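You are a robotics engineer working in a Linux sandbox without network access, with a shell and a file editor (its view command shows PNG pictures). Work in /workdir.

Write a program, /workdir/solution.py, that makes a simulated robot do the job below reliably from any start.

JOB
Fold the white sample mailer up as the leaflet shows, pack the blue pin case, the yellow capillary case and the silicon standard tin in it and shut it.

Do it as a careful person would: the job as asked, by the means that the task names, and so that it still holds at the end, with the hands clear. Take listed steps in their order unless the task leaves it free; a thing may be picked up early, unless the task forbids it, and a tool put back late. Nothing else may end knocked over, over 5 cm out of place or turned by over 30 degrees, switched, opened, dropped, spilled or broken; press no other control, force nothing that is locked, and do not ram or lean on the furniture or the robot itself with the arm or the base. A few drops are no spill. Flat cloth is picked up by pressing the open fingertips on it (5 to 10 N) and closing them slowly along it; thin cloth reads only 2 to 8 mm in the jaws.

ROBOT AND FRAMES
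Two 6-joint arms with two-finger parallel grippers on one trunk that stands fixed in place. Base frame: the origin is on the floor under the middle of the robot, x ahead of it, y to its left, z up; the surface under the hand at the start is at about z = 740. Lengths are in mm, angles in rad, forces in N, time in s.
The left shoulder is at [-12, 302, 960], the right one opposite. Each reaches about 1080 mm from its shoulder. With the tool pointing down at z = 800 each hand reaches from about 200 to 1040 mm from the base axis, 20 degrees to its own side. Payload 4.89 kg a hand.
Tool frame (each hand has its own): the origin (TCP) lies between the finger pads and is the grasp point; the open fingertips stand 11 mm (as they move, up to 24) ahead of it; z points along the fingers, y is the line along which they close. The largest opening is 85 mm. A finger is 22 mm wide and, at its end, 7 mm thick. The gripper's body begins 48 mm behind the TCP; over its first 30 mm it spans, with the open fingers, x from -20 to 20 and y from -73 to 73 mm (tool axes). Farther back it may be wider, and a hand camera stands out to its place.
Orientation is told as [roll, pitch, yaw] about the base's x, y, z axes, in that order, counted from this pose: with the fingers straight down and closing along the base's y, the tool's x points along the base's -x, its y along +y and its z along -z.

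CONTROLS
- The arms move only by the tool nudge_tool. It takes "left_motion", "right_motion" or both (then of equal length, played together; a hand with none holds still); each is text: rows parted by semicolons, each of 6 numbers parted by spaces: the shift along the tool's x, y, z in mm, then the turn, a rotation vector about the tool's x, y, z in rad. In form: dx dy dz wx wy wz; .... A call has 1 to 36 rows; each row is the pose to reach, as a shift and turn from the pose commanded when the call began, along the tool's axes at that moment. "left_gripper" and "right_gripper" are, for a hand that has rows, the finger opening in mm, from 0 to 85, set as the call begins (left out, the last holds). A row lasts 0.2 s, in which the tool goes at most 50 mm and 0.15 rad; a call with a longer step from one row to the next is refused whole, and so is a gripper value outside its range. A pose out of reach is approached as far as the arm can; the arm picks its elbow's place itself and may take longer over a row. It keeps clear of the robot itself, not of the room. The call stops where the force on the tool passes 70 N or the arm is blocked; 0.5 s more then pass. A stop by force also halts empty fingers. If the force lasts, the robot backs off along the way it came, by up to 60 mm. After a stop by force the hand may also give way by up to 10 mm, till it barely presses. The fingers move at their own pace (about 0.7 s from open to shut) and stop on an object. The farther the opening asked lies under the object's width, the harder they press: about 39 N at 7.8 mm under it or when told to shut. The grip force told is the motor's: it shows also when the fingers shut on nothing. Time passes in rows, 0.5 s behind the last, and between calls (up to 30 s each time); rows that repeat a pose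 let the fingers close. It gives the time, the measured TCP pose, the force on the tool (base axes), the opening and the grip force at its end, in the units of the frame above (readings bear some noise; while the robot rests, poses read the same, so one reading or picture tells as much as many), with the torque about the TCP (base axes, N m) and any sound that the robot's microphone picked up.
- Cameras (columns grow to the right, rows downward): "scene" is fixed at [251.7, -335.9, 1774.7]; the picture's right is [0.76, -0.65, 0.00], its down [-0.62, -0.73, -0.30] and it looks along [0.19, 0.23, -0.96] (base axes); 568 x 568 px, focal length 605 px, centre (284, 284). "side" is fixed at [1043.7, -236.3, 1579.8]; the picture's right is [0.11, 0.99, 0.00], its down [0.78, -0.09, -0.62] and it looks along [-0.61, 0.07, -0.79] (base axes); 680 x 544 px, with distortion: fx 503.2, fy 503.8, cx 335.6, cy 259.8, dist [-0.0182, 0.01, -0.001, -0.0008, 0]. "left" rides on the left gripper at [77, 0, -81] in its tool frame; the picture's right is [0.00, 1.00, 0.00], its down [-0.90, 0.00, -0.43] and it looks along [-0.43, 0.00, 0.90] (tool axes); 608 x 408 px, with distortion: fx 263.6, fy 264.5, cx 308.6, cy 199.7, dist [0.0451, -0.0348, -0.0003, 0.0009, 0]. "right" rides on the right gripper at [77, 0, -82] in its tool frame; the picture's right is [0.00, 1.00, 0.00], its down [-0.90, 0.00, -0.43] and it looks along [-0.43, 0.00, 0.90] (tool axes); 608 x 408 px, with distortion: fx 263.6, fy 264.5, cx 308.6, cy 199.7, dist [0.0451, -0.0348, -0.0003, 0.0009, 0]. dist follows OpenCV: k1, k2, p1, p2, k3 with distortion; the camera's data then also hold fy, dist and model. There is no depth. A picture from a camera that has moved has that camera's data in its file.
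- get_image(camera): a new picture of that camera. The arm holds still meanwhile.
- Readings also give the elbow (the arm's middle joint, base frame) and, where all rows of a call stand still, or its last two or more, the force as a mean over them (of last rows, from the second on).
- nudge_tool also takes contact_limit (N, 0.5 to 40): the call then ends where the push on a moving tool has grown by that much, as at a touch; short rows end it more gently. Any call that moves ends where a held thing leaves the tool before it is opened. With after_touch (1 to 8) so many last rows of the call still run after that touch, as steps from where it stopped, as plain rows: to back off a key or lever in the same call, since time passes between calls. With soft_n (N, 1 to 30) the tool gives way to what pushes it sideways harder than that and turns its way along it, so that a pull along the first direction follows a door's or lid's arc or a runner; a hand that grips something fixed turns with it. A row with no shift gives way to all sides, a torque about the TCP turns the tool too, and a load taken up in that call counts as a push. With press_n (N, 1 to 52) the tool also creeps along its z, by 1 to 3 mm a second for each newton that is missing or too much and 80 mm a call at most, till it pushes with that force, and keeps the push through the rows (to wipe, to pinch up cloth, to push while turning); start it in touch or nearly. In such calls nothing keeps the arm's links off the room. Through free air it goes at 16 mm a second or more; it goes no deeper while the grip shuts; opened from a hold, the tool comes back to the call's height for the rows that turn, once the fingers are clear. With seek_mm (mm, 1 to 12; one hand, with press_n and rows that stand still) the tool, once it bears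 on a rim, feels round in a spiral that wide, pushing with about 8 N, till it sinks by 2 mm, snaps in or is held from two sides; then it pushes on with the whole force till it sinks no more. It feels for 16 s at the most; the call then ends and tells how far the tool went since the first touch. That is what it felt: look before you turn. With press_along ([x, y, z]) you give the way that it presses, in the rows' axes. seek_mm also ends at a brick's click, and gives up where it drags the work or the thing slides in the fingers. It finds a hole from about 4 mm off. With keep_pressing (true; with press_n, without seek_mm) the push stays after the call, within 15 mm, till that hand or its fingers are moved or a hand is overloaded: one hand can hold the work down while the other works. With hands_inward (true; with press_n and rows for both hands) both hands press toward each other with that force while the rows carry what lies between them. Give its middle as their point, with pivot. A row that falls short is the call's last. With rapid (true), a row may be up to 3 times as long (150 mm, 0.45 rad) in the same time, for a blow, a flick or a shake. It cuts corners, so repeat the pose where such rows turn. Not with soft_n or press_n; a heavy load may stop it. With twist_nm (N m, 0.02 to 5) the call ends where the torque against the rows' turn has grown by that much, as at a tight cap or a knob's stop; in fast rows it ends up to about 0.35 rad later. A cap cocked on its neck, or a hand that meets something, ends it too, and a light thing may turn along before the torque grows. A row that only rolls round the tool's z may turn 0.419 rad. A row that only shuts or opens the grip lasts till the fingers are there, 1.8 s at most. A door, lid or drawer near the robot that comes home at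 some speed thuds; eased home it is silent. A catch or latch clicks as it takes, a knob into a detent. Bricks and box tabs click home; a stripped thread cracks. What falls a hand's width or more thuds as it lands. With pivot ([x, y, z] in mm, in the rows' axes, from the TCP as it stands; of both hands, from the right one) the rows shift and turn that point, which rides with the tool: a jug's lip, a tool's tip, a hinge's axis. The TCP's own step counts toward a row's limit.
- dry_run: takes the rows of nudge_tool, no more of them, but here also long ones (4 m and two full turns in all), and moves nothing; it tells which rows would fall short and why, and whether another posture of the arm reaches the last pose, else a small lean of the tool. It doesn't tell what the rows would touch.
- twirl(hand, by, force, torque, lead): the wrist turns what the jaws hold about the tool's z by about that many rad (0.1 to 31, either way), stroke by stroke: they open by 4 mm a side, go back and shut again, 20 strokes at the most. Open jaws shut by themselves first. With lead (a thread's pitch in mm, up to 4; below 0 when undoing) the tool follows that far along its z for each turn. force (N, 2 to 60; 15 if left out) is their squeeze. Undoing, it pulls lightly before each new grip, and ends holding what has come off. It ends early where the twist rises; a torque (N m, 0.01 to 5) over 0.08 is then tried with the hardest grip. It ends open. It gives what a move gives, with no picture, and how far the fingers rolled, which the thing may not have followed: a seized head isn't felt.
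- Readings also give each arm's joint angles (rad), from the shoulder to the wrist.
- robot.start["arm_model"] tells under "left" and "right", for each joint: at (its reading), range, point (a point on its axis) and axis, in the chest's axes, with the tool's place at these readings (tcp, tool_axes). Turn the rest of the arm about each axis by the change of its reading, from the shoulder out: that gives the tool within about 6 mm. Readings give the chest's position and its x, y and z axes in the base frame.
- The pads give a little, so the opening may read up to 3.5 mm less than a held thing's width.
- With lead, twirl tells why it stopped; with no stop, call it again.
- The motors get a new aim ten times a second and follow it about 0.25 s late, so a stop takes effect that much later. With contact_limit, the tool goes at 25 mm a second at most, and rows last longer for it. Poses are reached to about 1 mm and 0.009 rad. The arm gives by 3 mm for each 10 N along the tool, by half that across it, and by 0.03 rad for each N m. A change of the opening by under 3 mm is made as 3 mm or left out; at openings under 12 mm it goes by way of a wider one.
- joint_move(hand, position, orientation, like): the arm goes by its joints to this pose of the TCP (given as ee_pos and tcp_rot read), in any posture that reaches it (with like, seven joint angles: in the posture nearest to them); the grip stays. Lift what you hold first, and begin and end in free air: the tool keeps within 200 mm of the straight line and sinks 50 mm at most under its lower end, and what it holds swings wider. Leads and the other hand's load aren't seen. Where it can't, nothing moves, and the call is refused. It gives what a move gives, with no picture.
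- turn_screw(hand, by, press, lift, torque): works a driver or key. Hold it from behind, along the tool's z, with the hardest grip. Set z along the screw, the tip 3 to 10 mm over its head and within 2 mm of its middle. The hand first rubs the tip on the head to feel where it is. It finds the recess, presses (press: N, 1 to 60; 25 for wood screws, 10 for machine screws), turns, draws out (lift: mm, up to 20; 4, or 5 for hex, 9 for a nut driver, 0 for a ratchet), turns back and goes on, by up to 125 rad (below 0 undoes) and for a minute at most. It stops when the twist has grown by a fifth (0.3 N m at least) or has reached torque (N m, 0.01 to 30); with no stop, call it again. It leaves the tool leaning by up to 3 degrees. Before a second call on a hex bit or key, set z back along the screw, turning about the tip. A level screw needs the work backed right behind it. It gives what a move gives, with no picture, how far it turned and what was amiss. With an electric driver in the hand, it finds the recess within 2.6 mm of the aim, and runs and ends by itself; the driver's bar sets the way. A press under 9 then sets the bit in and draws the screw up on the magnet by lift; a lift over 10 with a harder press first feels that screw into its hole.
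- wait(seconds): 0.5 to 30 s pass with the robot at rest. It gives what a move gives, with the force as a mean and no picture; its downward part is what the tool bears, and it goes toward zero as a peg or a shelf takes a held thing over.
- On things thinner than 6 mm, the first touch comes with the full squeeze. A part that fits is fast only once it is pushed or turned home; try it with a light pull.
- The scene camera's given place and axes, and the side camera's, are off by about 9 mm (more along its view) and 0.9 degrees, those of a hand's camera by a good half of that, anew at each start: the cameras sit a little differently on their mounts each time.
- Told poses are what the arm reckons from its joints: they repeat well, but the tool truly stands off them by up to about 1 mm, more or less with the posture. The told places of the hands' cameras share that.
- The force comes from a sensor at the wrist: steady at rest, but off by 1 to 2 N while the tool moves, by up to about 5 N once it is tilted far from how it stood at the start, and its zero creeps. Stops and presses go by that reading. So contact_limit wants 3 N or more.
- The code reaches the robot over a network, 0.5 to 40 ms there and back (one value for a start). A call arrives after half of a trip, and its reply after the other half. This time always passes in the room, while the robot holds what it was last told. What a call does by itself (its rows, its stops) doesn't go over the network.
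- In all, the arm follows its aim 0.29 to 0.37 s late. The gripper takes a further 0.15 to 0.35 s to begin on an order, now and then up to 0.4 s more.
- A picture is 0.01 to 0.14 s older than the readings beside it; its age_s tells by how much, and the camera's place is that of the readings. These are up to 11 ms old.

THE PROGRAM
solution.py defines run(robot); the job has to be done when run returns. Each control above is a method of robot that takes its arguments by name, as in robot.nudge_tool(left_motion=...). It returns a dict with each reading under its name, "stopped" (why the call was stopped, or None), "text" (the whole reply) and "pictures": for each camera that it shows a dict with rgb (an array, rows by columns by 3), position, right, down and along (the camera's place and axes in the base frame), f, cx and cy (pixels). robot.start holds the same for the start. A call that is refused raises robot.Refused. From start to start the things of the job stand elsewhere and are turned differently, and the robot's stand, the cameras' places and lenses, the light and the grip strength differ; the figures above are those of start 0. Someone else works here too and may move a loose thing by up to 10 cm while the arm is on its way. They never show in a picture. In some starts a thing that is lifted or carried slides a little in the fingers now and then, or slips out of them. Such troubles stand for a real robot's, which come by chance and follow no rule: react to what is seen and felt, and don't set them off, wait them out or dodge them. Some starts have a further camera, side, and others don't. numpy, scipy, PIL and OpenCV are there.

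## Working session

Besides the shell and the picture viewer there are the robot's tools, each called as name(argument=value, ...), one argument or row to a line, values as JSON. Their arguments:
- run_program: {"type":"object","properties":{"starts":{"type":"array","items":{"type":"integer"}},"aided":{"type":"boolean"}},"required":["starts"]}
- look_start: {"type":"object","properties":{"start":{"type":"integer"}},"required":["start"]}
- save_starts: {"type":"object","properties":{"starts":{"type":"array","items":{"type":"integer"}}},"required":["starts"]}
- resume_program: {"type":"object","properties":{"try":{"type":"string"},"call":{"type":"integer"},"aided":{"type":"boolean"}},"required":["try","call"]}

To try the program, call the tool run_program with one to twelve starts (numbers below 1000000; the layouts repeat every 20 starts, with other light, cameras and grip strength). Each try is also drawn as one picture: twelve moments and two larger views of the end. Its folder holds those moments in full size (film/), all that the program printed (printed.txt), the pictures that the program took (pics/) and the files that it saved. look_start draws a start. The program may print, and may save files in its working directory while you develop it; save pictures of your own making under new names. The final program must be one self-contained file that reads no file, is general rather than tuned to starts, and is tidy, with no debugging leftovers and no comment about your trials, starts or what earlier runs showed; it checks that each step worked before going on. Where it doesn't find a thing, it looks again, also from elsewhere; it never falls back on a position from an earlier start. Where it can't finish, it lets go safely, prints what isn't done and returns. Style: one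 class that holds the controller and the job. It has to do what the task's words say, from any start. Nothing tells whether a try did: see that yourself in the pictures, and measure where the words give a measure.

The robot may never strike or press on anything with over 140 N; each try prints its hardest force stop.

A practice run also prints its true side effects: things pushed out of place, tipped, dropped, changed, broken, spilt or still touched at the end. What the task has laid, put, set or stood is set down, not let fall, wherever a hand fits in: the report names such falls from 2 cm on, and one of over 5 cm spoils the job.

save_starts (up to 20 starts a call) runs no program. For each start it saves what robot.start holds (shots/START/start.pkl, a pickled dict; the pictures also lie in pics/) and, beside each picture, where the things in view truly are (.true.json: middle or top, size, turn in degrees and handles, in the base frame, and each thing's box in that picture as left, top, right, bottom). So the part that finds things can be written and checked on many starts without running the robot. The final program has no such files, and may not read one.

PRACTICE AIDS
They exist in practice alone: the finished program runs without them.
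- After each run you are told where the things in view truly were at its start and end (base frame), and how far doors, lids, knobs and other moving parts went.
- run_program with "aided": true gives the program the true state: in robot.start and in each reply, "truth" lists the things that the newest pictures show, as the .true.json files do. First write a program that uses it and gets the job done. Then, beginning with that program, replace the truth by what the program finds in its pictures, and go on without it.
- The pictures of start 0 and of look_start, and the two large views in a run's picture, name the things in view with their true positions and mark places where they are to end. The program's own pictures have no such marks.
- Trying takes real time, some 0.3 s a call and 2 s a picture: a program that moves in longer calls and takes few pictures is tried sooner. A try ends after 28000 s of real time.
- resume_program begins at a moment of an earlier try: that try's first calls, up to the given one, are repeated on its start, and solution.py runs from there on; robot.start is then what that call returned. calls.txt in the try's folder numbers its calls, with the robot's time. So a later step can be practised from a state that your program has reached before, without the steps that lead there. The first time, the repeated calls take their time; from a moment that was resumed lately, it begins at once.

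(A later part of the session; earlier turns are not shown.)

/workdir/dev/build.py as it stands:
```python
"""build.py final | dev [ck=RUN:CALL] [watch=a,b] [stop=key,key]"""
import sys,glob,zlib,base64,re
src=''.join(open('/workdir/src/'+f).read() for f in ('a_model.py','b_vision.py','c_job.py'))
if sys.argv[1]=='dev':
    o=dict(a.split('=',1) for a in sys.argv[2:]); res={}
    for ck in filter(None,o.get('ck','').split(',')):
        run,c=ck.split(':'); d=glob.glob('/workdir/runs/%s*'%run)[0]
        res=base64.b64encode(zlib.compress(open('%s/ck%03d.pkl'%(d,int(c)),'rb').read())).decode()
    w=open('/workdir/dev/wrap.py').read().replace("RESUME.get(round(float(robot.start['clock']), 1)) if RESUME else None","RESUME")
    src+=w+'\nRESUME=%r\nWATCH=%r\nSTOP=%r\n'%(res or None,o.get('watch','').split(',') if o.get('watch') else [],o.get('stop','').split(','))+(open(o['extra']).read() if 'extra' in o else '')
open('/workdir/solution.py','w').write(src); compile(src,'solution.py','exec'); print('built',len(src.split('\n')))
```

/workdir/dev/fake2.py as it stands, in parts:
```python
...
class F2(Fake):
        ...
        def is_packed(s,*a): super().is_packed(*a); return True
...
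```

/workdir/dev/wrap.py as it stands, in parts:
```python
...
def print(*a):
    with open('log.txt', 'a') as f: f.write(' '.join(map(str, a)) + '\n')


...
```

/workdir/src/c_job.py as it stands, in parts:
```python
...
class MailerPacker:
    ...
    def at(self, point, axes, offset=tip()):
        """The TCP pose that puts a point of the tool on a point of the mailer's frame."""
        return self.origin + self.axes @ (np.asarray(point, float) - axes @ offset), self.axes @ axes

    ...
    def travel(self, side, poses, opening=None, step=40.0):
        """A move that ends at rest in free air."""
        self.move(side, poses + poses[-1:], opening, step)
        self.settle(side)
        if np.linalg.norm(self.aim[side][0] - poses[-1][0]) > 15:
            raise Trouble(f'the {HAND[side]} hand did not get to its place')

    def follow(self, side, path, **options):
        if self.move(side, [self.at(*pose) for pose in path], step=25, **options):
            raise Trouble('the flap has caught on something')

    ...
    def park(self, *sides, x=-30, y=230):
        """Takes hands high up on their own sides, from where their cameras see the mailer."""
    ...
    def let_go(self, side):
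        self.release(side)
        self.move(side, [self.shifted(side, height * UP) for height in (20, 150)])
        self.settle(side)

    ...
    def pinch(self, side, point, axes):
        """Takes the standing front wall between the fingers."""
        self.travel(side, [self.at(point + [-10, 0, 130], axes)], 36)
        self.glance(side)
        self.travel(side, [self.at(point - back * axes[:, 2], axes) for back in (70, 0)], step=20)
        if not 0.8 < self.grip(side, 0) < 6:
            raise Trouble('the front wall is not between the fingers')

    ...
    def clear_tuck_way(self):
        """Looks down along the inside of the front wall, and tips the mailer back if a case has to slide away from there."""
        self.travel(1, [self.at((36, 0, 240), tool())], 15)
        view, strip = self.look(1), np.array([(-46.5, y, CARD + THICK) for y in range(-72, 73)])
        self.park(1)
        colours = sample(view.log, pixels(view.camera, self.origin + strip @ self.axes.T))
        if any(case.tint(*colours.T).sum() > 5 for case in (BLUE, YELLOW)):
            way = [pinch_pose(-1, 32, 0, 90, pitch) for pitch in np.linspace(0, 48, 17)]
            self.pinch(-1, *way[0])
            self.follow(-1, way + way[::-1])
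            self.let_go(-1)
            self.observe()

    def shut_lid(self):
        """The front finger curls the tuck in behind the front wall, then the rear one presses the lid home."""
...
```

```bash
cd /workdir; cp -r src dev/src_065pre; sed -i 's/(-46.5, y, CARD + THICK) for y in range(-72, 73)/(-45.5, y, CARD + THICK) for y in range(-72, 73)/; s/case.tint(\*colours.T).sum() > 5/case.tint(*colours.T).sum() > 7/' src/c_job.py; cat dev/fake2.py; cat dev/wrap.py; ls runs | tail -14
```

```text
import sys; sys.path.insert(0,'/workdir/dev')
from fake import *
src=''.join(open('/workdir/src/'+f).read() for f in ('a_model.py','b_vision.py','c_job.py'))
class F2(Fake):
    def nudge_tool(s,**a):
        if 'press_along' in a: s.way=s.pose['left' if 'left_motion' in a else 'right'][1]@np.array(a['press_along'])
        return super().nudge_tool(**a)
    def reply(s,stopped=None):
        r=super().reply(stopped and 'as much as was asked')
        for h in s.arm: r[h+'_ft_force']=-40*getattr(s,'way',-np.eye(3)[2]); r[h+'_grasp_force']=20; r[h+'_grip_width']=s.w[h]+(3 if s.w[h] in (6,0) else 5 if s.w[h] in (37,45,25) and s.stage.startswith('pack') else 0)
        return r
def check(n):
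    g={}; exec(src,g); f=F2(n); T=f.T; notes=[]; g['print']=lambda *a:notes.append(a[0])
    def item(it,views,*a):
        t=T[it.name]; return dict(x=t['centre'][0],y=t['centre'][1],top=764.,heading=0 if it.round else t['yaw'])
    g['find_item']=item
    def room(P):
        P=np.c_[P,np.full(len(P),745.)]; d=[]
        for p in P[::3]: d.append(min(f.obst(p[None]).values()))
        return np.array(d)
    class J(g['MailerPacker']):
        def look(s,side): return None
        def survey(s):
            f.stage='survey'; s.park(1,-1); s.state.update(x=f.c[0],y=f.c[1],heading=np.degrees(f.a))
            G=np.array([100.,-600])+8*np.moveaxis(np.mgrid[:90,:150],0,-1); R=np.array([[min(f.obst(np.array([[*p,745.]])).values()) for p in r] for r in G])
            s.room_at=lambda P:R[tuple(np.moveaxis(np.clip(np.round((P-[100,-600])/8).astype(int),0,np.array(R.shape)-1),-1,0))]
        def glance(s,*a): pass
        def observe(s,c=()): s.park(1,-1)
        def is_packed(s,*a): super().is_packed(*a); return True
        def slide(s): st=f.stage; f.stage='slide'; notes.append('slide%s'%s.place.astype(int)); super().slide(); f.stage=st
        def achieve(s,act,done,c):
            f.stage=act.__name__ if hasattr(act,'__name__') else '%s %s'%(act.func.__name__,str(getattr(act.args[0],'name',act.args[0]))[:4]); super().achieve(act,done,c)
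    J(f).run()
    return '%d(%.0f %.0f %.0f) t=%.0f %s '%(n,*f.c,np.degrees(f.a),f.t,' '.join(x for x in notes if not x.startswith('The mailer is')))+' | '.join('%s %s %.0f %s@%.0f'%(k[0].replace('fold_',''),k[1],*v) for k,v in f.worst.items() if v[0]<LIM[k[1]] and not (k[0].startswith('pack') and k[1] in ('dispatch','standard')))
if __name__=='__main__':
    from multiprocessing import Pool
    with Pool(2) as p:
        for r in p.imap(check,eval(sys.argv[1]) if len(sys.argv)>1 else range(20)): print(r,flush=True)


# ================================================================ dev only
import pickle, zlib, base64, time, traceback, builtins
np.set_printoptions(suppress=True, precision=1, linewidth=200)


def print(*a):
    with open('log.txt', 'a') as f: f.write(' '.join(map(str, a)) + '\n')


ABBR = {n: ''.join(w[0] for w in n.split()[:-1]) + n.split()[-1][:3].title() for n in NAMES[1:]}
TRUE = {'front': 'front wall', 'back': 'back wall', 'lid': 'lid', 'tuck': 'tuck flap'}
for _s in HAND.values():
    TRUE.update({f'{_s} {a}': f'{_s} {b}' for a, b in (('back ear', 'back ear'), ('front ear', 'front ear'), ('wing', 'lid wing'), ('wall', 'outer wall'), ('ridge', 'wall top'), ('liner', 'inner wall'))})


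class Ear:
    def __init__(self, robot, calls): self.r = robot; self.start = robot.start; self.Refused = robot.Refused; self.calls = calls; self.T = {}; self.clock = robot.start.get('clock', 0)
    def __getattr__(self, name):
        def call(**k):
            reply = getattr(self.r, name)(**k); self.calls += 1; self.clock = reply.get('clock', self.clock)
            for t in reply.get('truth') or []: self.T[t['name'].replace('white sample mailer', 'M')] = dict(t, when=self.calls)
            odd = [l for l in reply.get('text', '').split('\n') if l.strip() and not l.startswith(('left_', 'right_', 'chest', 'clock', 'stops so far')) and 'joints allow' not in l and 'as was asked' not in l]
            if odd and name != 'get_image': print('     > c%d' % self.calls, ' | '.join(odd)[:200])
            return reply
        return call


class Dev(MailerPacker):
    def __init__(self, robot, resume=None, watch=()):
        if resume and 'left_ee_pos' not in robot.start: robot.start.update(pickle.loads(zlib.decompress(base64.b64decode(resume)))['now'])
        super().__init__(Ear(robot, 0)); self.finished = set(); self.watch = watch; self.resumed = bool(resume); self.stack = []
        if resume:
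            d = pickle.loads(zlib.decompress(base64.b64decode(resume)))
            self.robot.calls = d['calls']; self.state, self.mounts, self.loose, self.place, self.finished, room = (d[k] for k in ('state', 'mounts', 'loose', 'place', 'finished', 'room'))
            self.room = room; self.state.setdefault('tipped', 0.0)
            self.room_at = lambda P: room[tuple(np.moveaxis(np.clip(np.round((P - [100, -600]) / 4).astype(int), 0, np.array(room.shape) - 1), -1, 0))].astype(float)

    def tag(self): return 'c%d t%.0f' % (self.robot.calls, self.robot.clock)

    def checkpoint(self):
        pickle.dump(dict(now={k: v for k, v in self.now.items() if k.startswith(('left_', 'right_'))}, calls=self.robot.calls, state=self.state, mounts=self.mounts, loose=self.loose, place=self.place, finished=self.finished, room=self.room), open('ck%03d.pkl' % self.robot.calls, 'wb'))

    def truth(self, back=2):
        T = {k: v for k, v in self.robot.T.items() if v['when'] > self.robot.calls - back}
        t = {n: T['M ' + TRUE[n]]['now'] for n in TRUE if 'now' in T.get('M ' + TRUE[n], {})}
        if 'M' in T: t.update(x=T['M']['centre'][0], y=T['M']['centre'][1], heading=(T['M']['yaw'] + 270) % 360 - 180)
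        return t

    def report(self, what, views):
        s, t = self.state, self.truth()
        show = lambda n, tol: ('%.0f' % s[n]) + ('(%.0f)' % t[n] if n in t and abs(t[n] - s[n]) > tol else '')
        print('  %s %s a%.2f' % (what, self.tag(), agreement(mailer_marks, s, views)), *[show(n, 1.5) for n in POSE],
              *['%s=%s' % (ABBR[n], show(n, 3)) for n in NAMES[1:] if n in self.creases or what == 'OBS' and n in t and abs(s[n] - t[n]) > 9], 'TIPPED %.0f' % s['tipped'] if s['tipped'] > 2 else '')

    def look(self, side):
        view = super().look(side); self.last = getattr(self, 'last', [None])[-1:] + [view]
        pickle.dump(dict(state=self.state, mounts=self.mounts, loose=self.loose, side=side, other=self.measured(-side), truth=self.truth(1),
                         things={k: v for k, v in self.robot.T.items() if v['when'] == self.robot.calls}), open('v%03d.pkl' % self.robot.calls, 'wb'))
        return view

    def survey(self):
        if self.resumed: return
        super().survey(); self.creases = ()
        self.room = np.clip(self.room_at(np.array([100., -600]) + 4 * np.moveaxis(np.mgrid[:180, :300], 0, -1)), -100, 100).astype(np.int8)
        self.report('OBS', self.last[-1:]); print('  mounts', *[np.round(m, 1) for m in self.mounts.values()])

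    def observe(self):
        self.creases = self.loose
        try: super().observe()
        finally: self.report('OBS', self.last)

    def glance(self, side):
        self.creases = ()
        try: super().glance(side)
        finally: self.report('gl' + HAND[side][0], self.last[-1:])

    def choose_place(self):
        if self.place is not None: return self.place
        p = super().choose_place(); print('  place', p); return p

    def key(self, act): return act.__name__ if not isinstance(act, partial) else '%s %s' % (act.func.__name__, getattr(act.args[0], 'name', act.args[0]))

    def fold(self, act, *a):
        if self.key(act) not in self.finished: super().fold(act, *a)

    def achieve(self, act, done, creases):
        key = self.key(act)
        if key in self.finished: return
        if key in getattr(self, 'stop', ()): raise SystemExit
        def logged():
            print('== %s %s' % (key, self.tag())); self.checkpoint(); act()
        super().achieve(logged, done, creases); self.finished.add(key)

    def slide(self):
        print('== slide', self.tag()); self.checkpoint(); super().slide()

    def drive(self, paths, opening=None, step=40.0, **options):
        import sys
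        f, names = sys._getframe(1), []
        while f and len(names) < 5: names.append(f.f_code.co_name); f = f.f_back
        try: return super().drive(paths, opening, step, **options)
        finally:
            side = next(iter(paths)); F = self.reading(side, 'ft_force') @ self.axes
            who = next((n for n in names if n not in ('move', 'travel', 'follow', 'push', 'grip', 'drive')), '')
            if who in self.watch or 'press_n' in options and who in ('press_down', 'hold_wall') or 'contact_limit' in options and who != 'raise_front_wall' or np.linalg.norm(F) > 12 and 'press_n' not in options:
                t = ''
                if who in self.watch:
                    self.robot.get_image(camera='scene'); t = ' '.join('%s=%.0f' % (ABBR.get(k, k), v) for k, v in self.truth(1).items() if k in POSE or abs(v) > 3)
                print('     %s %s c%d F' % (who, HAND[side][0], self.robot.calls), np.round(F), 'tip', np.round(self.where(side, tip(float(self.reading(side, 'grip_width'))))), 'w%.0f' % self.reading(side, 'grip_width'), t)


_find_item = find_item
def find_item(item, views, *a):
    f = _find_item(item, views, *a); t = JOB.robot.T.get(item.name)
    print('  item', item.name[:6], JOB.tag(), f and np.round([f['x'], f['y'], f['top'], f['heading']], 1), f and 'a%.2f' % max(agreement(partial(item_marks, item), f, [v]) for v in views), t and (t['centre'], t['yaw'], t['tilt']))
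    return f


def run(robot):
    global JOB
    JOB = Dev(robot, RESUME.get(round(float(robot.start['clock']), 1)) if RESUME else None, WATCH); JOB.stop = STOP
    try: JOB.run()
    except SystemExit: pass
    except Exception: print(traceback.format_exc())
    print('END', JOB.tag())
062_start130
063_start130
064_start200
064_start201
064_start202
064_start203
064_start208
064_start211
064_start212
064_start213
064_start215
064_start216
064_start218
064_start219
```

```bash
cd /workdir; python3 - <<'E'
s=open('dev/fake2.py').read()
s=s.replace("        def is_packed(s,*a)","        def clear_tuck_way(s):\n            st=f.stage; f.stage='tipback'; s.travel(1,[s.at((36,0,240),g['tool']())],15); s.park(1); way=[g['pinch_pose'](-1,32,0,90,p) for p in np.linspace(0,48,17)]; s.pinch(-1,*way[0]); s.follow(-1,way+way[::-1]); s.let_go(-1); s.park(1,-1); f.stage=st\n        def shut_lid(s): super().shut_lid(); s.pressed_home=True\n        def is_packed(s,*a)")
open('dev/fake2.py','w').write(s)
E
python3 dev/build.py dev ck=064_start213:357 watch=clear_tuck_way,shut_lid; (timeout 500 python3 dev/fake2.py "[0,2,7,13,18,11]" 2>&1 | cut -c1-400)
```

```text
built 1397
0(463 -155 -32) t=639 slide[440   0   0] front_wall hands 3 @54
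2(476 -45 16) t=636 slide[430   0   0] pack blue post 3 r@405 | pack blue shelf 2 r@410
7(360 -43 14) t=632 slide[400 -30   6] ears -1 joint 8 r2@182 | ears 1 joint 10 l2@219
13(406 83 -50) t=638 slide[440 -10   0] back_wall laundry  4 l@116 | ears 1 laundry  13 l@208
18(441 -66 -29) t=637 slide[440   0   0] front_wall hands 3 @53
11(372 21 4) t=635 slide[440   0   0] pack blue joint 8 r2@409
```

resume_program(
  try="064_start213",
  call=357,
  aided=true,
)

```text
start 213: the program ran to its end; ended at 922 s after 33 calls; force stops 0; side effects: none; picture: runs/065_start213/film.png
truly, at the start (base frame, mm): white sample mailer middle [406.0, 83.0, 741.0], turned -140.0 degrees; blue pin case middle [484.0, -327.0, 756.0], turned 114.0 degrees; white sample mailer inside top [409.0, 80.0, 743.0], turned -140.0 degrees; yellow capillary case middle [557.0, -295.0, 756.0], turned 114.0 degrees; silicon standard tin middle [498.0, 331.0, 756.0], turned -151.0 degrees; dispatch board middle [525.0, -309.0, 744.0], turned 114.0 degrees; blue lab t-shirt middle [777.0, 339.0, 788.0], its own corners (two of the hem, then the upper outer ends) [[769.0, 433.0, 748.0], [796.0, 328.0, 746.0], [648.0, 418.0, 756.0], [837.0, 408.0, 745.0]], the middle of its top edge [745.0, 228.0, 748.0], 12% lying open; sponge middle [810.0, -600.0, 866.0]; lint-free cloth middle [617.0, -598.0, 851.0], its own corners [[712.0, -662.0, 851.0], [681.0, -508.0, 852.0], [526.0, -536.0, 853.0], [557.0, -690.0, 851.0]], 100% lying open; white sample mailer left inner wall middle [557.0, 209.0, 741.0], turned to -0.0 degrees (shut 90.0, open 0.0); laundry basket middle [755.0, 330.0, 785.0], turned -180.0 degrees; white sample mailer left wall top middle [529.0, 185.0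, 741.0], turned to -0.0 degrees (shut 90.0, open 0.0); mailer leaflet middle [773.0, -28.0, 873.0], turned -95.0 degrees; white sample mailer left outer wall middle [500.0, 161.0, 741.0], turned to -0.0 degrees (shut 90.0, open 0.0); white sample mailer left back ear middle [543.0, 87.0, 741.0], turned to 0.0 degrees (shut 90.0, open 0.0); white sample mailer tuck flap middle [566.0, -109.0, 741.0], turned to -0.0 degrees (shut 90.0, open 0.0)
truly, at the end (base frame, mm): white sample mailer middle [431.0, -15.0, 741.0], turned -88.0 degrees; blue pin case middle [439.0, -19.0, 751.0], turned -175.0 degrees; white sample mailer inside top [435.0, -15.0, 743.0], turned -88.0 degrees; yellow capillary case middle [437.0, 15.0, 765.0], turned 54.0 degrees; silicon standard tin middle [459.0, -19.0, 767.0], turned -139.0 degrees; white sample mailer left wall top middle [428.0, 70.0, 809.0], turned to 93.1 degrees (shut 90.0, open 0.0); white sample mailer right wall top middle [434.0, -101.0, 809.0], turned to 93.6 degrees (shut 90.0, open 0.0); white sample mailer right lid wing middle [434.0, -90.0, 785.0], turned to 94.9 degrees (shut 90.0, open 0.0); white sample mailer left lid wing middle [429.0, 59.0, 785.0], turned to 96.8 degrees (shut 90.0, open 0.0); white sample mailer left outer wall middle [428.0, 73.0, 776.0], turned to 89.6 degrees (shut 90.0, open 0.0); white sample mailer right outer wall middle [434.0, -104.0, 776.0], turned to 89.6 degrees (shut 90.0, open 0.0); white sample mailer right front ear middle [405.0, -102.0, 774.0], turned to 89.5 degrees (shut 90.0, open 0.0); white sample mailer left front ear middle [399.0, 69.0, 774.0], turned to 89.5 degrees (shut 90.0, open 0.0); white sample mailer left inner wall middle [428.0, 66.0, 776.0], turned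 to 86.3 degrees (shut 90.0, open 0.0); white sample mailer right inner wall middle [433.0, -97.0, 776.0], turned to 85.8 degrees (shut 90.0, open 0.0); white sample mailer left back ear middle [456.0, 71.0, 774.0], turned to 89.5 degrees (shut 90.0, open 0.0)
truly, parts that move: white sample mailer left inner wall turns from 90 (shut) to 0 (open) degrees: -0 at the start, -0 to 109.4 on the way, 86.3 at the end; white sample mailer left wall top turns from 90 (shut) to 0 (open) degrees: -0 at the start, -0.5 to 100.1 on the way, 93.1 at the end; white sample mailer left outer wall turns from 90 (shut) to 0 (open) degrees: -0 at the start, -0 to 90.4 on the way, 89.6 at the end; white sample mailer left back ear turns from 90 (shut) to 0 (open) degrees: 0 at the start, -18 to 153 on the way, 89.5 at the end; white sample mailer tuck flap turns from 90 (shut) to 0 (open) degrees: -0 at the start, -4.4 to 110.8 on the way, 91.4 at the end; white sample mailer left front ear turns from 90 (shut) to 0 (open) degrees: -0 at the start, -19.7 to 161.2 on the way, 89.5 at the end; white sample mailer front wall turns from 90 (shut) to 0 (open) degrees: 0 at the start, 0 to 143.6 on the way, 89.4 at the end; white sample mailer right lid wing turns from 90 (shut) to 0 (open) degrees: 0 at the start, -1.5 to 170.2 on the way, 94.9 at the end
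```

```bash
cd /workdir; cut -c1-220 runs/065_start213/log.txt; python3 -c "
from PIL import Image
im=Image.open('runs/065_start213/film.png'); print(im.size); im.thumbnail((1100,1100)); im.save('/tmp/f.png')"
```

```text
== shut_lid c357 t850
     clear_tuck_way l c359 F [ 0. -0.  0.] tip [ 35.   1. 239.] w14 Fro=90 Bac=89 Lid=-19 Tuc=54 lbEar=89 lWin=97 lRid=93 lLin=86 rWin=95 rRid=94 rLin=86 x=434 y=-14 heading=2
  glr c363 t859 a0.64 433 -15 2 
     clear_tuck_way r c367 F [-1. -1.  0.] tip [-54. -32.  40.] w3 Fro=90 Bac=89 lfEar=90 lRid=93 lLin=86 rbEar=90 rfEar=90 rWin=95 rWal=90 rRid=94 rLin=86 x=431 y=-14 heading=2
  OBS c372 t878 a0.66 430 -14 2 Fro=90 Bac=91 Lid=-21 Tuc=56 lWin=96 rWin=95 
  gll c374 t895 a0.62 430 -14 2 
     press_down l c376 F [-2.  6. 26.] tip [-12.  90.  68.] w60 
  glr c377 t900 a0.64 430 -15 2 
     shut_lid r c379 F [-1. -1.  1.] tip [112. -14. 199.] w50 Fro=90 Bac=89 Lid=-19 Tuc=54 lbEar=90 lfEar=90 lWin=97 lWal=90 lRid=93 lLin=86 rWin=95 x=431 y=-14 heading=2
     shut_lid r c381 F [-2. -0.  3.] tip [-17. -15.  90.] w50 Fro=90 Lid=58 Tuc=111 lbEar=90 lfEar=90 lWin=97 lWal=90 lRid=93 lLin=86 rWin=95 rRid=94 x=431 y=-15 heading=2
     shut_lid r c383 F [-1. -1.  4.] tip [-30. -15.  78.] w50 Fro=89 Lid=88 Tuc=91 lbEar=90 lfEar=90 lWin=97 lWal=90 lRid=93 lLin=86 rWin=95 rRid=94 x=431 y=-15 heading=2
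     shut_lid r c385 F [-1.  0. -0.] tip [-30. -15. 136.] w50 Fro=89 Bac=91 Lid=88 Tuc=91 lbEar=90 lfEar=90 lWin=97 lWal=90 lRid=93 lLin=86 rRid=94 x=431 y=-15 heading=2
     > c386 stopped in row 4 (left hand): the held thing left the tool; the commanded pose is now the measured one
  OBS c390 t922 a0.75 430 -15 2 Fro=89 Bac=91 Lid=89 Tuc=98 lWin=112(97) rWin=109(95) 
The mailer is folded, packed and shut.
END c390 t922
(1280, 1000)
```

View /tmp/f.png

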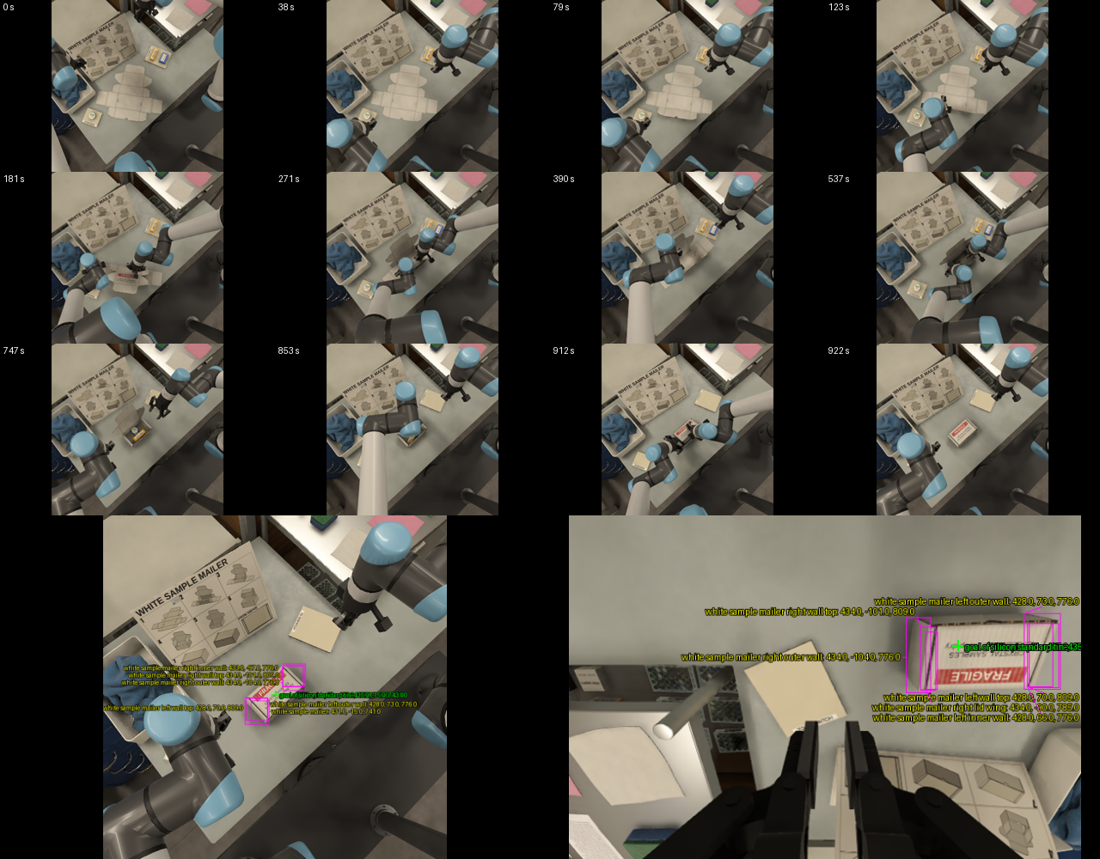

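```bash
cd /workdir; cp -r src dev/src_066; python3 dev/build.py final; python3 -m pyflakes solution.py 2>&1 | head; cat dev/brief.sh
```

```text
built 1266
python3.13: No module named pyflakes
#!/bin/bash
for d in /workdir/runs/$1*; do echo "## $(basename $d) $(grep -c '^==' $d/log.txt) steps"; python3 - $d/log.txt <<'PY'
import sys,re
L=open(sys.argv[1]).read().split('\n'); last=''; key=None; obs=''
for l in L:
    if l.startswith('=='):
        k=re.sub(r' c\d+ t\d+','',l)
        if k==key: print('  ',obs[:150]); print(l[:60],'(again)')
        key=k; last=l; continue
    if l.startswith('  OBS'): obs=l
    m=re.match(r'  (gl.|OBS) c\d+ t\d+ a(\S+)',l)
    odd = (m and float(m[2])<0.52) or l.startswith(('Trying','Not done','The mailer','END','Traceback','  File')) or 'Error' in l or (l.startswith('     >') and 'left the tool' not in l and 'click' not in l) or (l.startswith('  item') and 'None None' in l)
    f=re.search(r'F \[(.*?)\]',l)
    if f and 'press_down' not in l and 'hold_wall' not in l and sum(float(x)**2 for x in f[1].split())>24**2: odd=True
    if m and any(abs(int(a)-int(b))>3 for a,b in re.findall(r' (-?\d+)\((-?\d+)\)',l)): odd=True
    if odd: print('   [%s]'%last[3:28].split(' c')[0], l.strip()[:150])
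PY
done
```

run_program(
  starts=[301,304,305,306,307,309,310,313,314,317,322,332],
  aided=false,
)

```text
start 301: the program ran to its end; ended at 929 s after 374 calls; force stops 0; side effects: none; picture: runs/066_start301/film.png
truly, at the start (base frame, mm): white sample mailer middle [427.0, -57.0, 741.0], turned -79.0 degrees; blue pin case middle [477.0, -456.0, 756.0], turned -137.0 degrees; white sample mailer inside top [431.0, -56.0, 743.0], turned -79.0 degrees; yellow capillary case middle [422.0, -398.0, 756.0], turned -137.0 degrees; silicon standard tin middle [518.0, 278.0, 756.0], turned 26.0 degrees; dispatch board middle [446.0, -423.0, 744.0], turned -136.0 degrees; white sample mailer right inner wall middle [464.0, -249.0, 741.0], turned to -0.0 degrees (shut 90.0, open 0.0); white sample mailer right wall top middle [457.0, -213.0, 741.0], turned to -0.0 degrees (shut 90.0, open 0.0); white sample mailer right outer wall middle [450.0, -177.0, 741.0], turned to -0.0 degrees (shut 90.0, open 0.0); white sample mailer right back ear middle [530.0, -146.0, 741.0], turned to 0.0 degrees (shut 90.0, open 0.0); lint-free cloth middle [666.0, -648.0, 851.0], its own corners [[761.0, -712.0, 851.0], [731.0, -558.0, 852.0], [576.0, -586.0, 853.0], [607.0, -740.0, 851.0]], 100% lying open; white sample mailer left lid wing middle [573.0, 76.0, 741.0], turned to 0.0 degrees (shut 90.0, open 0.0); white sample mailer right lid wing middle [612.0, -124.0, 741.0], turned to 0.0 degrees (shut 90.0, open 0.0); white sample mailer left back ear middle [488.0, 65.0, 741.0], turned to 0.0 degrees (shut 90.0, open 0.0); white sample mailer right front ear middle [365.0, -178.0, 741.0], turned to -0.0 degrees (shut 90.0, open 0.0); white sample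 mailer lid middle [593.0, -24.0, 741.0], turned to -0.0 degrees (shut 90.0, open 0.0)
truly, at the end (base frame, mm): white sample mailer middle [425.0, -15.0, 741.0], turned -88.0 degrees; blue pin case middle [428.0, -13.0, 751.0], turned -178.0 degrees; white sample mailer inside top [429.0, -14.0, 743.0], turned -88.0 degrees; yellow capillary case middle [403.0, -14.0, 767.0], turned 92.0 degrees; silicon standard tin middle [449.0, -13.0, 767.0], turned 28.0 degrees; white sample mailer right wall top middle [429.0, -100.0, 809.0], turned to 93.2 degrees (shut 90.0, open 0.0); white sample mailer left wall top middle [422.0, 71.0, 809.0], turned to 93.0 degrees (shut 90.0, open 0.0); white sample mailer right outer wall middle [429.0, -103.0, 776.0], turned to 89.6 degrees (shut 90.0, open 0.0); white sample mailer right lid wing middle [430.0, -89.0, 783.0], turned to 96.2 degrees (shut 90.0, open 0.0); white sample mailer left outer wall middle [422.0, 74.0, 776.0], turned to 89.6 degrees (shut 90.0, open 0.0); white sample mailer left lid wing middle [424.0, 60.0, 783.0], turned to 95.0 degrees (shut 90.0, open 0.0); white sample mailer right front ear middle [399.0, -101.0, 774.0], turned to 89.5 degrees (shut 90.0, open 0.0); white sample mailer right inner wall middle [428.0, -96.0, 776.0], turned to 86.2 degrees (shut 90.0, open 0.0); white sample mailer left front ear middle [393.0, 69.0, 774.0], turned to 89.4 degrees (shut 90.0, open 0.0); white sample mailer left inner wall middle [422.0, 67.0, 776.0], turned to 86.4 degrees (shut 90.0, open 0.0); white sample mailer left back ear middle [450.0, 72.0, 774.0], turned to 89.5 degrees (shut 90.0, open 0.0)
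truly, parts that move: white sample mailer right inner wall turns from 90 (shut) to 0 (open) degrees: -0 at the start, -0 to 109.4 on the way, 86.2 at the end; white sample mailer right wall top turns from 90 (shut) to 0 (open) degrees: -0 at the start, -0 to 97.9 on the way, 93.2 at the end; white sample mailer right outer wall turns from 90 (shut) to 0 (open) degrees: -0 at the start, -0 to 90.4 on the way, 89.6 at the end; white sample mailer right back ear turns from 90 (shut) to 0 (open) degrees: 0 at the start, -12 to 156.7 on the way, 89.5 at the end; white sample mailer left lid wing turns from 90 (shut) to 0 (open) degrees: 0 at the start, 0 to 169.5 on the way, 95 at the end; white sample mailer right lid wing turns from 90 (shut) to 0 (open) degrees: 0 at the start, -1.8 to 172 on the way, 96.2 at the end; white sample mailer left back ear turns from 90 (shut) to 0 (open) degrees: 0 at the start, -12 to 153.7 on the way, 89.5 at the end; white sample mailer right front ear turns from 90 (shut) to 0 (open) degrees: -0 at the start, -17.9 to 157.9 on the way, 89.5 at the end
The mailer is folded, packed and shut.

start 304: the program ran to its end; ended at 1518 s after 645 calls; force stops 0; side effects: none; picture: runs/066_start304/film.png
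truly, at the start (base frame, mm): white sample mailer middle [388.0, 11.0, 741.0], turned -98.0 degrees; blue pin case middle [342.0, -365.0, 756.0], turned 118.0 degrees; white sample mailer inside top [392.0, 10.0, 743.0], turned -98.0 degrees; yellow capillary case middle [412.0, -327.0, 756.0], turned 118.0 degrees; silicon standard tin middle [465.0, 296.0, 756.0], turned -7.0 degrees; lint-free cloth middle [616.0, -598.0, 851.0], its own corners [[711.0, -662.0, 851.0], [681.0, -508.0, 852.0], [526.0, -536.0, 853.0], [557.0, -690.0, 851.0]], 100% lying open; white sample mailer left lid wing middle [570.0, 88.0, 741.0], turned to 0.0 degrees (shut 90.0, open 0.0); white sample mailer left back ear middle [487.0, 106.0, 741.0], turned to 0.0 degrees (shut 90.0, open 0.0); standards board middle [464.0, 286.0, 744.0], turned -7.0 degrees; white sample mailer left wall top middle [411.0, 169.0, 741.0], turned to -0.0 degrees (shut 90.0, open 0.0); white sample mailer left inner wall middle [416.0, 205.0, 741.0], turned to -0.0 degrees (shut 90.0, open 0.0); sponge middle [810.0, -600.0, 866.0]; white sample mailer left outer wall middle [406.0, 132.0, 741.0], turned to -0.0 degrees (shut 90.0, open 0.0); white sample mailer lid middle [556.0, -13.0, 741.0], turned to -0.0 degrees (shut 90.0, open 0.0); white sample mailer back wall middle [473.0, -1.0, 741.0], turned to -0.0 degrees (shut 90.0, open 0.0); white sample mailer tuck flap middle [635.0, -24.0, 741.0], turned to -0.0 degrees (shut 90.0, open 0.0)
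truly, at the end (base frame, mm): white sample mailer middle [426.0, -14.0, 741.0], turned -91.0 degrees; blue pin case middle [427.0, -13.0, 751.0], turned 180.0 degrees; white sample mailer inside top [430.0, -14.0, 743.0], turned -91.0 degrees; yellow capillary case middle [401.0, -16.0, 767.0], turned 90.0 degrees; silicon standard tin middle [448.0, -15.0, 767.0], turned -7.0 degrees; white sample mailer right wall top middle [425.0, -99.0, 810.0], turned to 84.3 degrees (shut 90.0, open 0.0); white sample mailer left wall top middle [427.0, 71.0, 809.0], turned to 92.9 degrees (shut 90.0, open 0.0); white sample mailer right outer wall middle [424.0, -103.0, 776.0], turned to 89.6 degrees (shut 90.0, open 0.0); white sample mailer right lid wing middle [426.0, -89.0, 783.0], turned to 96.0 degrees (shut 90.0, open 0.0); white sample mailer left outer wall middle [427.0, 74.0, 776.0], turned to 89.6 degrees (shut 90.0, open 0.0); white sample mailer left lid wing middle [428.0, 61.0, 783.0], turned to 94.9 degrees (shut 90.0, open 0.0); white sample mailer left front ear middle [398.0, 71.0, 774.0], turned to 89.7 degrees (shut 90.0, open 0.0); white sample mailer right front ear middle [395.0, -99.0, 774.0], turned to 89.5 degrees (shut 90.0, open 0.0); white sample mailer right inner wall middle [425.0, -96.0, 777.0], turned to 95.0 degrees (shut 90.0, open 0.0); white sample mailer left inner wall middle [427.0, 67.0, 776.0], turned to 86.5 degrees (shut 90.0, open 0.0); white sample mailer right back ear middle [453.0, -100.0, 774.0], turned to 89.5 degrees (shut 90.0, open 0.0)
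truly, parts that move: white sample mailer left lid wing turns from 90 (shut) to 0 (open) degrees: 0 at the start, 0 to 169.9 on the way, 94.9 at the end; white sample mailer left back ear turns from 90 (shut) to 0 (open) degrees: 0 at the start, -20.4 to 152.1 on the way, 89.5 at the end; white sample mailer left wall top turns from 90 (shut) to 0 (open) degrees: -0 at the start, -0.4 to 100.3 on the way, 92.9 at the end; white sample mailer left inner wall turns from 90 (shut) to 0 (open) degrees: -0 at the start, -0 to 109.5 on the way, 86.5 at the end; white sample mailer left outer wall turns from 90 (shut) to 0 (open) degrees: -0 at the start, -0 to 90.4 on the way, 89.6 at the end; white sample mailer lid turns from 90 (shut) to 0 (open) degrees: -0 at the start, -48.4 to 90.6 on the way, 90.6 at the end; white sample mailer back wall turns from 90 (shut) to 0 (open) degrees: -0 at the start, -0 to 145.3 on the way, 91.1 at the end; white sample mailer tuck flap turns from 90 (shut) to 0 (open) degrees: -0 at the start, -4.4 to 109.3 on the way, 89 at the end
Trying again: the mailer is not where it was.
The mailer is folded, packed and shut.

start 305: the program ran to its end; ended at 1137 s after 444 calls; force stops 0; side effects: none; picture: runs/066_start305/film.png
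truly, at the start (base frame, mm): white sample mailer middle [476.0, -92.0, 741.0], turned -90.0 degrees; blue pin case middle [529.0, -408.0, 756.0], turned -79.0 degrees; white sample mailer inside top [480.0, -92.0, 743.0], turned -90.0 degrees; yellow capillary case middle [451.0, -424.0, 756.0], turned -79.0 degrees; silicon standard tin middle [550.0, 295.0, 756.0], turned -22.0 degrees; white sample mailer left back ear middle [559.0, 16.0, 741.0], turned to 0.0 degrees (shut 90.0, open 0.0); white sample mailer left lid wing middle [644.0, 11.0, 741.0], turned to 0.0 degrees (shut 90.0, open 0.0); white sample mailer left outer wall middle [475.0, 31.0, 741.0], turned to -0.0 degrees (shut 90.0, open 0.0); white sample mailer left wall top middle [475.0, 68.0, 741.0], turned to -0.0 degrees (shut 90.0, open 0.0); white sample mailer back wall middle [561.0, -91.0, 741.0], turned to -0.0 degrees (shut 90.0, open 0.0); white sample mailer left inner wall middle [474.0, 104.0, 741.0], turned to -0.0 degrees (shut 90.0, open 0.0); white sample mailer lid middle [645.0, -91.0, 741.0], turned to -0.0 degrees (shut 90.0, open 0.0); dispatch board middle [485.0, -417.0, 744.0], turned -79.0 degrees; white sample mailer left front ear middle [391.0, 15.0, 741.0], turned to -0.0 degrees (shut 90.0, open 0.0); lint-free cloth middle [716.0, -648.0, 851.0], its own corners [[811.0, -712.0, 851.0], [781.0, -558.0, 852.0], [626.0, -586.0, 853.0], [657.0, -740.0, 851.0]], 100% lying open; white sample mailer right inner wall middle [477.0, -288.0, 741.0], turned to -0.0 degrees (shut 90.0, open 0.0)
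truly, at the end (base frame, mm): white sample mailer middle [436.0, -3.0, 741.0], turned -87.0 degrees; blue pin case middle [439.0, 1.0, 751.0], turned 0.0 degrees; white sample mailer inside top [440.0, -3.0, 743.0], turned -87.0 degrees; yellow capillary case middle [415.0, -32.0, 765.0], turned -101.0 degrees; silicon standard tin middle [460.0, 0.0, 767.0], turned -21.0 degrees; white sample mailer right wall top middle [440.0, -88.0, 809.0], turned to 92.4 degrees (shut 90.0, open 0.0); white sample mailer left wall top middle [432.0, 82.0, 809.0], turned to 92.7 degrees (shut 90.0, open 0.0); white sample mailer right lid wing middle [438.0, -80.0, 791.0], turned to 89.7 degrees (shut 90.0, open 0.0); white sample mailer left lid wing middle [430.0, 72.0, 791.0], turned to 93.9 degrees (shut 90.0, open 0.0); white sample mailer right outer wall middle [441.0, -92.0, 776.0], turned to 89.6 degrees (shut 90.0, open 0.0); white sample mailer right front ear middle [412.0, -90.0, 774.0], turned to 89.5 degrees (shut 90.0, open 0.0); white sample mailer left outer wall middle [432.0, 85.0, 776.0], turned to 89.6 degrees (shut 90.0, open 0.0); white sample mailer right inner wall middle [440.0, -85.0, 776.0], turned to 87.0 degrees (shut 90.0, open 0.0); white sample mailer left front ear middle [403.0, 80.0, 774.0], turned to 89.5 degrees (shut 90.0, open 0.0); white sample mailer left inner wall middle [432.0, 78.0, 776.0], turned to 86.6 degrees (shut 90.0, open 0.0); white sample mailer left back ear middle [460.0, 83.0, 774.0], turned to 89.5 degrees (shut 90.0, open 0.0)
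truly, parts that move: white sample mailer left back ear turns from 90 (shut) to 0 (open) degrees: 0 at the start, -7.8 to 153.9 on the way, 89.5 at the end; white sample mailer left lid wing turns from 90 (shut) to 0 (open) degrees: 0 at the start, -1.3 to 168.5 on the way, 93.9 at the end; white sample mailer left outer wall turns from 90 (shut) to 0 (open) degrees: -0 at the start, -0.2 to 90.4 on the way, 89.6 at the end; white sample mailer left wall top turns from 90 (shut) to 0 (open) degrees: -0 at the start, -0.4 to 99.1 on the way, 92.7 at the end; white sample mailer back wall turns from 90 (shut) to 0 (open) degrees: -0 at the start, -0 to 140 on the way, 91.1 at the end; white sample mailer left inner wall turns from 90 (shut) to 0 (open) degrees: -0 at the start, -0 to 109.6 on the way, 86.6 at the end; white sample mailer lid turns from 90 (shut) to 0 (open) degrees: -0 at the start, -48.8 to 81.5 on the way, 81.2 at the end; white sample mailer left front ear turns from 90 (shut) to 0 (open) degrees: -0 at the start, -21.3 to 158.4 on the way, 89.5 at the end
Not done (it did not work in six attempts): shut the lid.

start 306: the program ran to its end; ended at 930 s after 378 calls; force stops 0; side effects: none; picture: runs/066_start306/film.png
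truly, at the start (base frame, mm): white sample mailer middle [375.0, -4.0, 741.0], turned -86.0 degrees; blue pin case middle [578.0, -279.0, 756.0], turned -102.0 degrees; white sample mailer inside top [379.0, -3.0, 743.0], turned -86.0 degrees; yellow capillary case middle [500.0, -263.0, 756.0], turned -102.0 degrees; silicon standard tin middle [495.0, 381.0, 756.0], turned -82.0 degrees; blue lab t-shirt middle [777.0, 388.0, 788.0], its own corners (two of the hem, then the upper outer ends) [[769.0, 482.0, 748.0], [797.0, 378.0, 746.0], [648.0, 468.0, 756.0], [837.0, 458.0, 745.0]], the middle of its top edge [745.0, 277.0, 748.0], 12% lying open; laundry basket middle [755.0, 380.0, 785.0], turned 180.0 degrees; dispatch board middle [534.0, -270.0, 744.0], turned -102.0 degrees; standards board middle [486.0, 379.0, 744.0], turned -82.0 degrees; white sample mailer right lid wing middle [551.0, -93.0, 741.0], turned to 0.0 degrees (shut 90.0, open 0.0); mailer leaflet middle [774.0, -4.0, 873.0], turned -84.0 degrees; lint-free cloth middle [616.0, -548.0, 851.0], its own corners [[711.0, -612.0, 851.0], [681.0, -458.0, 852.0], [526.0, -486.0, 853.0], [557.0, -640.0, 851.0]], 100% lying open; white sample mailer left lid wing middle [535.0, 111.0, 741.0], turned to 0.0 degrees (shut 90.0, open 0.0); white sample mailer right back ear middle [466.0, -105.0, 741.0], turned to 0.0 degrees (shut 90.0, open 0.0); white sample mailer right inner wall middle [389.0, -199.0, 741.0], turned to -0.0 degrees (shut 90.0, open 0.0); sponge middle [810.0, -550.0, 866.0]
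truly, at the end (base frame, mm): white sample mailer middle [408.0, -3.0, 741.0], turned -93.0 degrees; blue pin case middle [412.0, -4.0, 751.0], turned -3.0 degrees; white sample mailer inside top [412.0, -3.0, 743.0], turned -93.0 degrees; yellow capillary case middle [387.0, -3.0, 767.0], turned -93.0 degrees; silicon standard tin middle [430.0, -4.0, 767.0], turned -83.0 degrees; white sample mailer left wall top middle [412.0, 82.0, 809.0], turned to 92.9 degrees (shut 90.0, open 0.0); white sample mailer right wall top middle [405.0, -88.0, 809.0], turned to 92.7 degrees (shut 90.0, open 0.0); white sample mailer left outer wall middle [412.0, 85.0, 776.0], turned to 89.6 degrees (shut 90.0, open 0.0); white sample mailer left lid wing middle [413.0, 71.0, 783.0], turned to 96.3 degrees (shut 90.0, open 0.0); white sample mailer right lid wing middle [407.0, -78.0, 783.0], turned to 94.9 degrees (shut 90.0, open 0.0); white sample mailer right outer wall middle [404.0, -92.0, 776.0], turned to 89.6 degrees (shut 90.0, open 0.0); white sample mailer left front ear middle [383.0, 83.0, 774.0], turned to 89.4 degrees (shut 90.0, open 0.0); white sample mailer left inner wall middle [412.0, 78.0, 776.0], turned to 86.5 degrees (shut 90.0, open 0.0); white sample mailer right front ear middle [375.0, -87.0, 774.0], turned to 89.5 degrees (shut 90.0, open 0.0); white sample mailer right inner wall middle [405.0, -85.0, 776.0], turned to 86.7 degrees (shut 90.0, open 0.0); white sample mailer right back ear middle [433.0, -90.0, 774.0], turned to 89.5 degrees (shut 90.0, open 0.0)
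truly, parts that move: white sample mailer right lid wing turns from 90 (shut) to 0 (open) degrees: 0 at the start, -1.5 to 170.6 on the way, 94.9 at the end; white sample mailer left lid wing turns from 90 (shut) to 0 (open) degrees: 0 at the start, 0 to 172 on the way, 96.3 at the end; white sample mailer right back ear turns from 90 (shut) to 0 (open) degrees: 0 at the start, -11.9 to 152.6 on the way, 89.5 at the end; white sample mailer right inner wall turns from 90 (shut) to 0 (open) degrees: -0 at the start, -0 to 109.6 on the way, 86.7 at the end; white sample mailer left inner wall turns from 90 (shut) to 0 (open) degrees: -0 at the start, -0 to 109.5 on the way, 86.5 at the end; white sample mailer right wall top turns from 90 (shut) to 0 (open) degrees: -0 at the start, -0 to 98.4 on the way, 92.7 at the end; white sample mailer left wall top turns from 90 (shut) to 0 (open) degrees: -0 at the start, -0.5 to 100.2 on the way, 92.9 at the end; white sample mailer right outer wall turns from 90 (shut) to 0 (open) degrees: -0 at the start, -0 to 90.4 on the way, 89.6 at the end
The mailer is folded, packed and shut.

start 307: the program ran to its end; ended at 928 s after 374 calls; force stops 0; side effects: none; picture: runs/066_start307/film.png
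truly, at the start (base frame, mm): white sample mailer middle [360.0, -43.0, 741.0], turned -76.0 degrees; blue pin case middle [550.0, -373.0, 756.0], turned -31.0 degrees; white sample mailer inside top [364.0, -42.0, 743.0], turned -76.0 degrees; yellow capillary case middle [509.0, -442.0, 756.0], turned -31.0 degrees; silicon standard tin middle [500.0, 213.0, 756.0], turned -65.0 degrees; lint-free cloth middle [617.0, -698.0, 851.0], its own corners [[712.0, -762.0, 851.0], [681.0, -608.0, 852.0], [526.0, -636.0, 853.0], [557.0, -790.0, 851.0]], 100% lying open; dispatch board middle [527.0, -412.0, 744.0], turned -31.0 degrees; white sample mailer tuck flap middle [602.0, 18.0, 741.0], turned to -0.0 degrees (shut 90.0, open 0.0); white sample mailer left lid wing middle [499.0, 97.0, 741.0], turned to 0.0 degrees (shut 90.0, open 0.0); white sample mailer lid middle [524.0, -1.0, 741.0], turned to -0.0 degrees (shut 90.0, open 0.0); sponge middle [810.0, -700.0, 866.0]; standards board middle [491.0, 209.0, 744.0], turned -65.0 degrees; blue lab t-shirt middle [777.0, 239.0, 788.0], its own corners (two of the hem, then the upper outer ends) [[769.0, 333.0, 748.0], [796.0, 228.0, 746.0], [648.0, 318.0, 756.0], [837.0, 308.0, 745.0]], the middle of its top edge [745.0, 128.0, 748.0], 12% lying open; laundry basket middle [755.0, 230.0, 785.0], turned -180.0 degrees; mailer leaflet middle [754.0, -136.0, 873.0], turned -93.0 degrees; white sample mailer left back ear middle [415.0, 82.0, 741.0], turned to 0.0 degrees (shut 90.0, open 0.0)
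truly, at the end (base frame, mm): white sample mailer middle [392.0, -29.0, 741.0], turned -83.0 degrees; blue pin case middle [395.0, -29.0, 751.0], turned 7.0 degrees; white sample mailer inside top [396.0, -28.0, 743.0], turned -83.0 degrees; yellow capillary case middle [369.0, -33.0, 767.0], turned -83.0 degrees; silicon standard tin middle [415.0, -26.0, 767.0], turned -63.0 degrees; white sample mailer left wall top middle [381.0, 56.0, 809.0], turned to 93.0 degrees (shut 90.0, open 0.0); white sample mailer right wall top middle [403.0, -113.0, 809.0], turned to 92.1 degrees (shut 90.0, open 0.0); white sample mailer left outer wall middle [381.0, 59.0, 776.0], turned to 89.6 degrees (shut 90.0, open 0.0); white sample mailer left lid wing middle [384.0, 46.0, 783.0], turned to 94.7 degrees (shut 90.0, open 0.0); white sample mailer right front ear middle [374.0, -117.0, 774.0], turned to 89.5 degrees (shut 90.0, open 0.0); white sample mailer right outer wall middle [403.0, -117.0, 776.0], turned to 89.6 degrees (shut 90.0, open 0.0); white sample mailer right lid wing middle [403.0, -102.0, 783.0], turned to 96.1 degrees (shut 90.0, open 0.0); white sample mailer left inner wall middle [382.0, 52.0, 776.0], turned to 86.4 degrees (shut 90.0, open 0.0); white sample mailer left front ear middle [353.0, 52.0, 774.0], turned to 89.4 degrees (shut 90.0, open 0.0); white sample mailer right inner wall middle [403.0, -110.0, 776.0], turned to 87.3 degrees (shut 90.0, open 0.0); white sample mailer left back ear middle [409.0, 59.0, 774.0], turned to 89.5 degrees (shut 90.0, open 0.0)
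truly, parts that move: white sample mailer tuck flap turns from 90 (shut) to 0 (open) degrees: -0 at the start, -4.3 to 112 on the way, 88.8 at the end; white sample mailer left lid wing turns from 90 (shut) to 0 (open) degrees: 0 at the start, 0 to 169.7 on the way, 94.7 at the end; white sample mailer lid turns from 90 (shut) to 0 (open) degrees: -0 at the start, -48.7 to 90.8 on the way, 90.8 at the end; white sample mailer left back ear turns from 90 (shut) to 0 (open) degrees: 0 at the start, -14.3 to 153.2 on the way, 89.5 at the end; white sample mailer right inner wall turns from 90 (shut) to 0 (open) degrees: -0 at the start, -0 to 109.5 on the way, 87.3 at the end; white sample mailer right wall top turns from 90 (shut) to 0 (open) degrees: -0 at the start, -0 to 97.6 on the way, 92.1 at the end; white sample mailer right outer wall turns from 90 (shut) to 0 (open) degrees: -0 at the start, -0 to 90.4 on the way, 89.6 at the end; white sample mailer right back ear turns from 90 (shut) to 0 (open) degrees: 0 at the start, -14.3 to 150.6 on the way, 89.4 at the end
The mailer is folded, packed and shut.

start 309: the program ran to its end; ended at 942 s after 375 calls; force stops 0; side effects: none; picture: runs/066_start309/film.png
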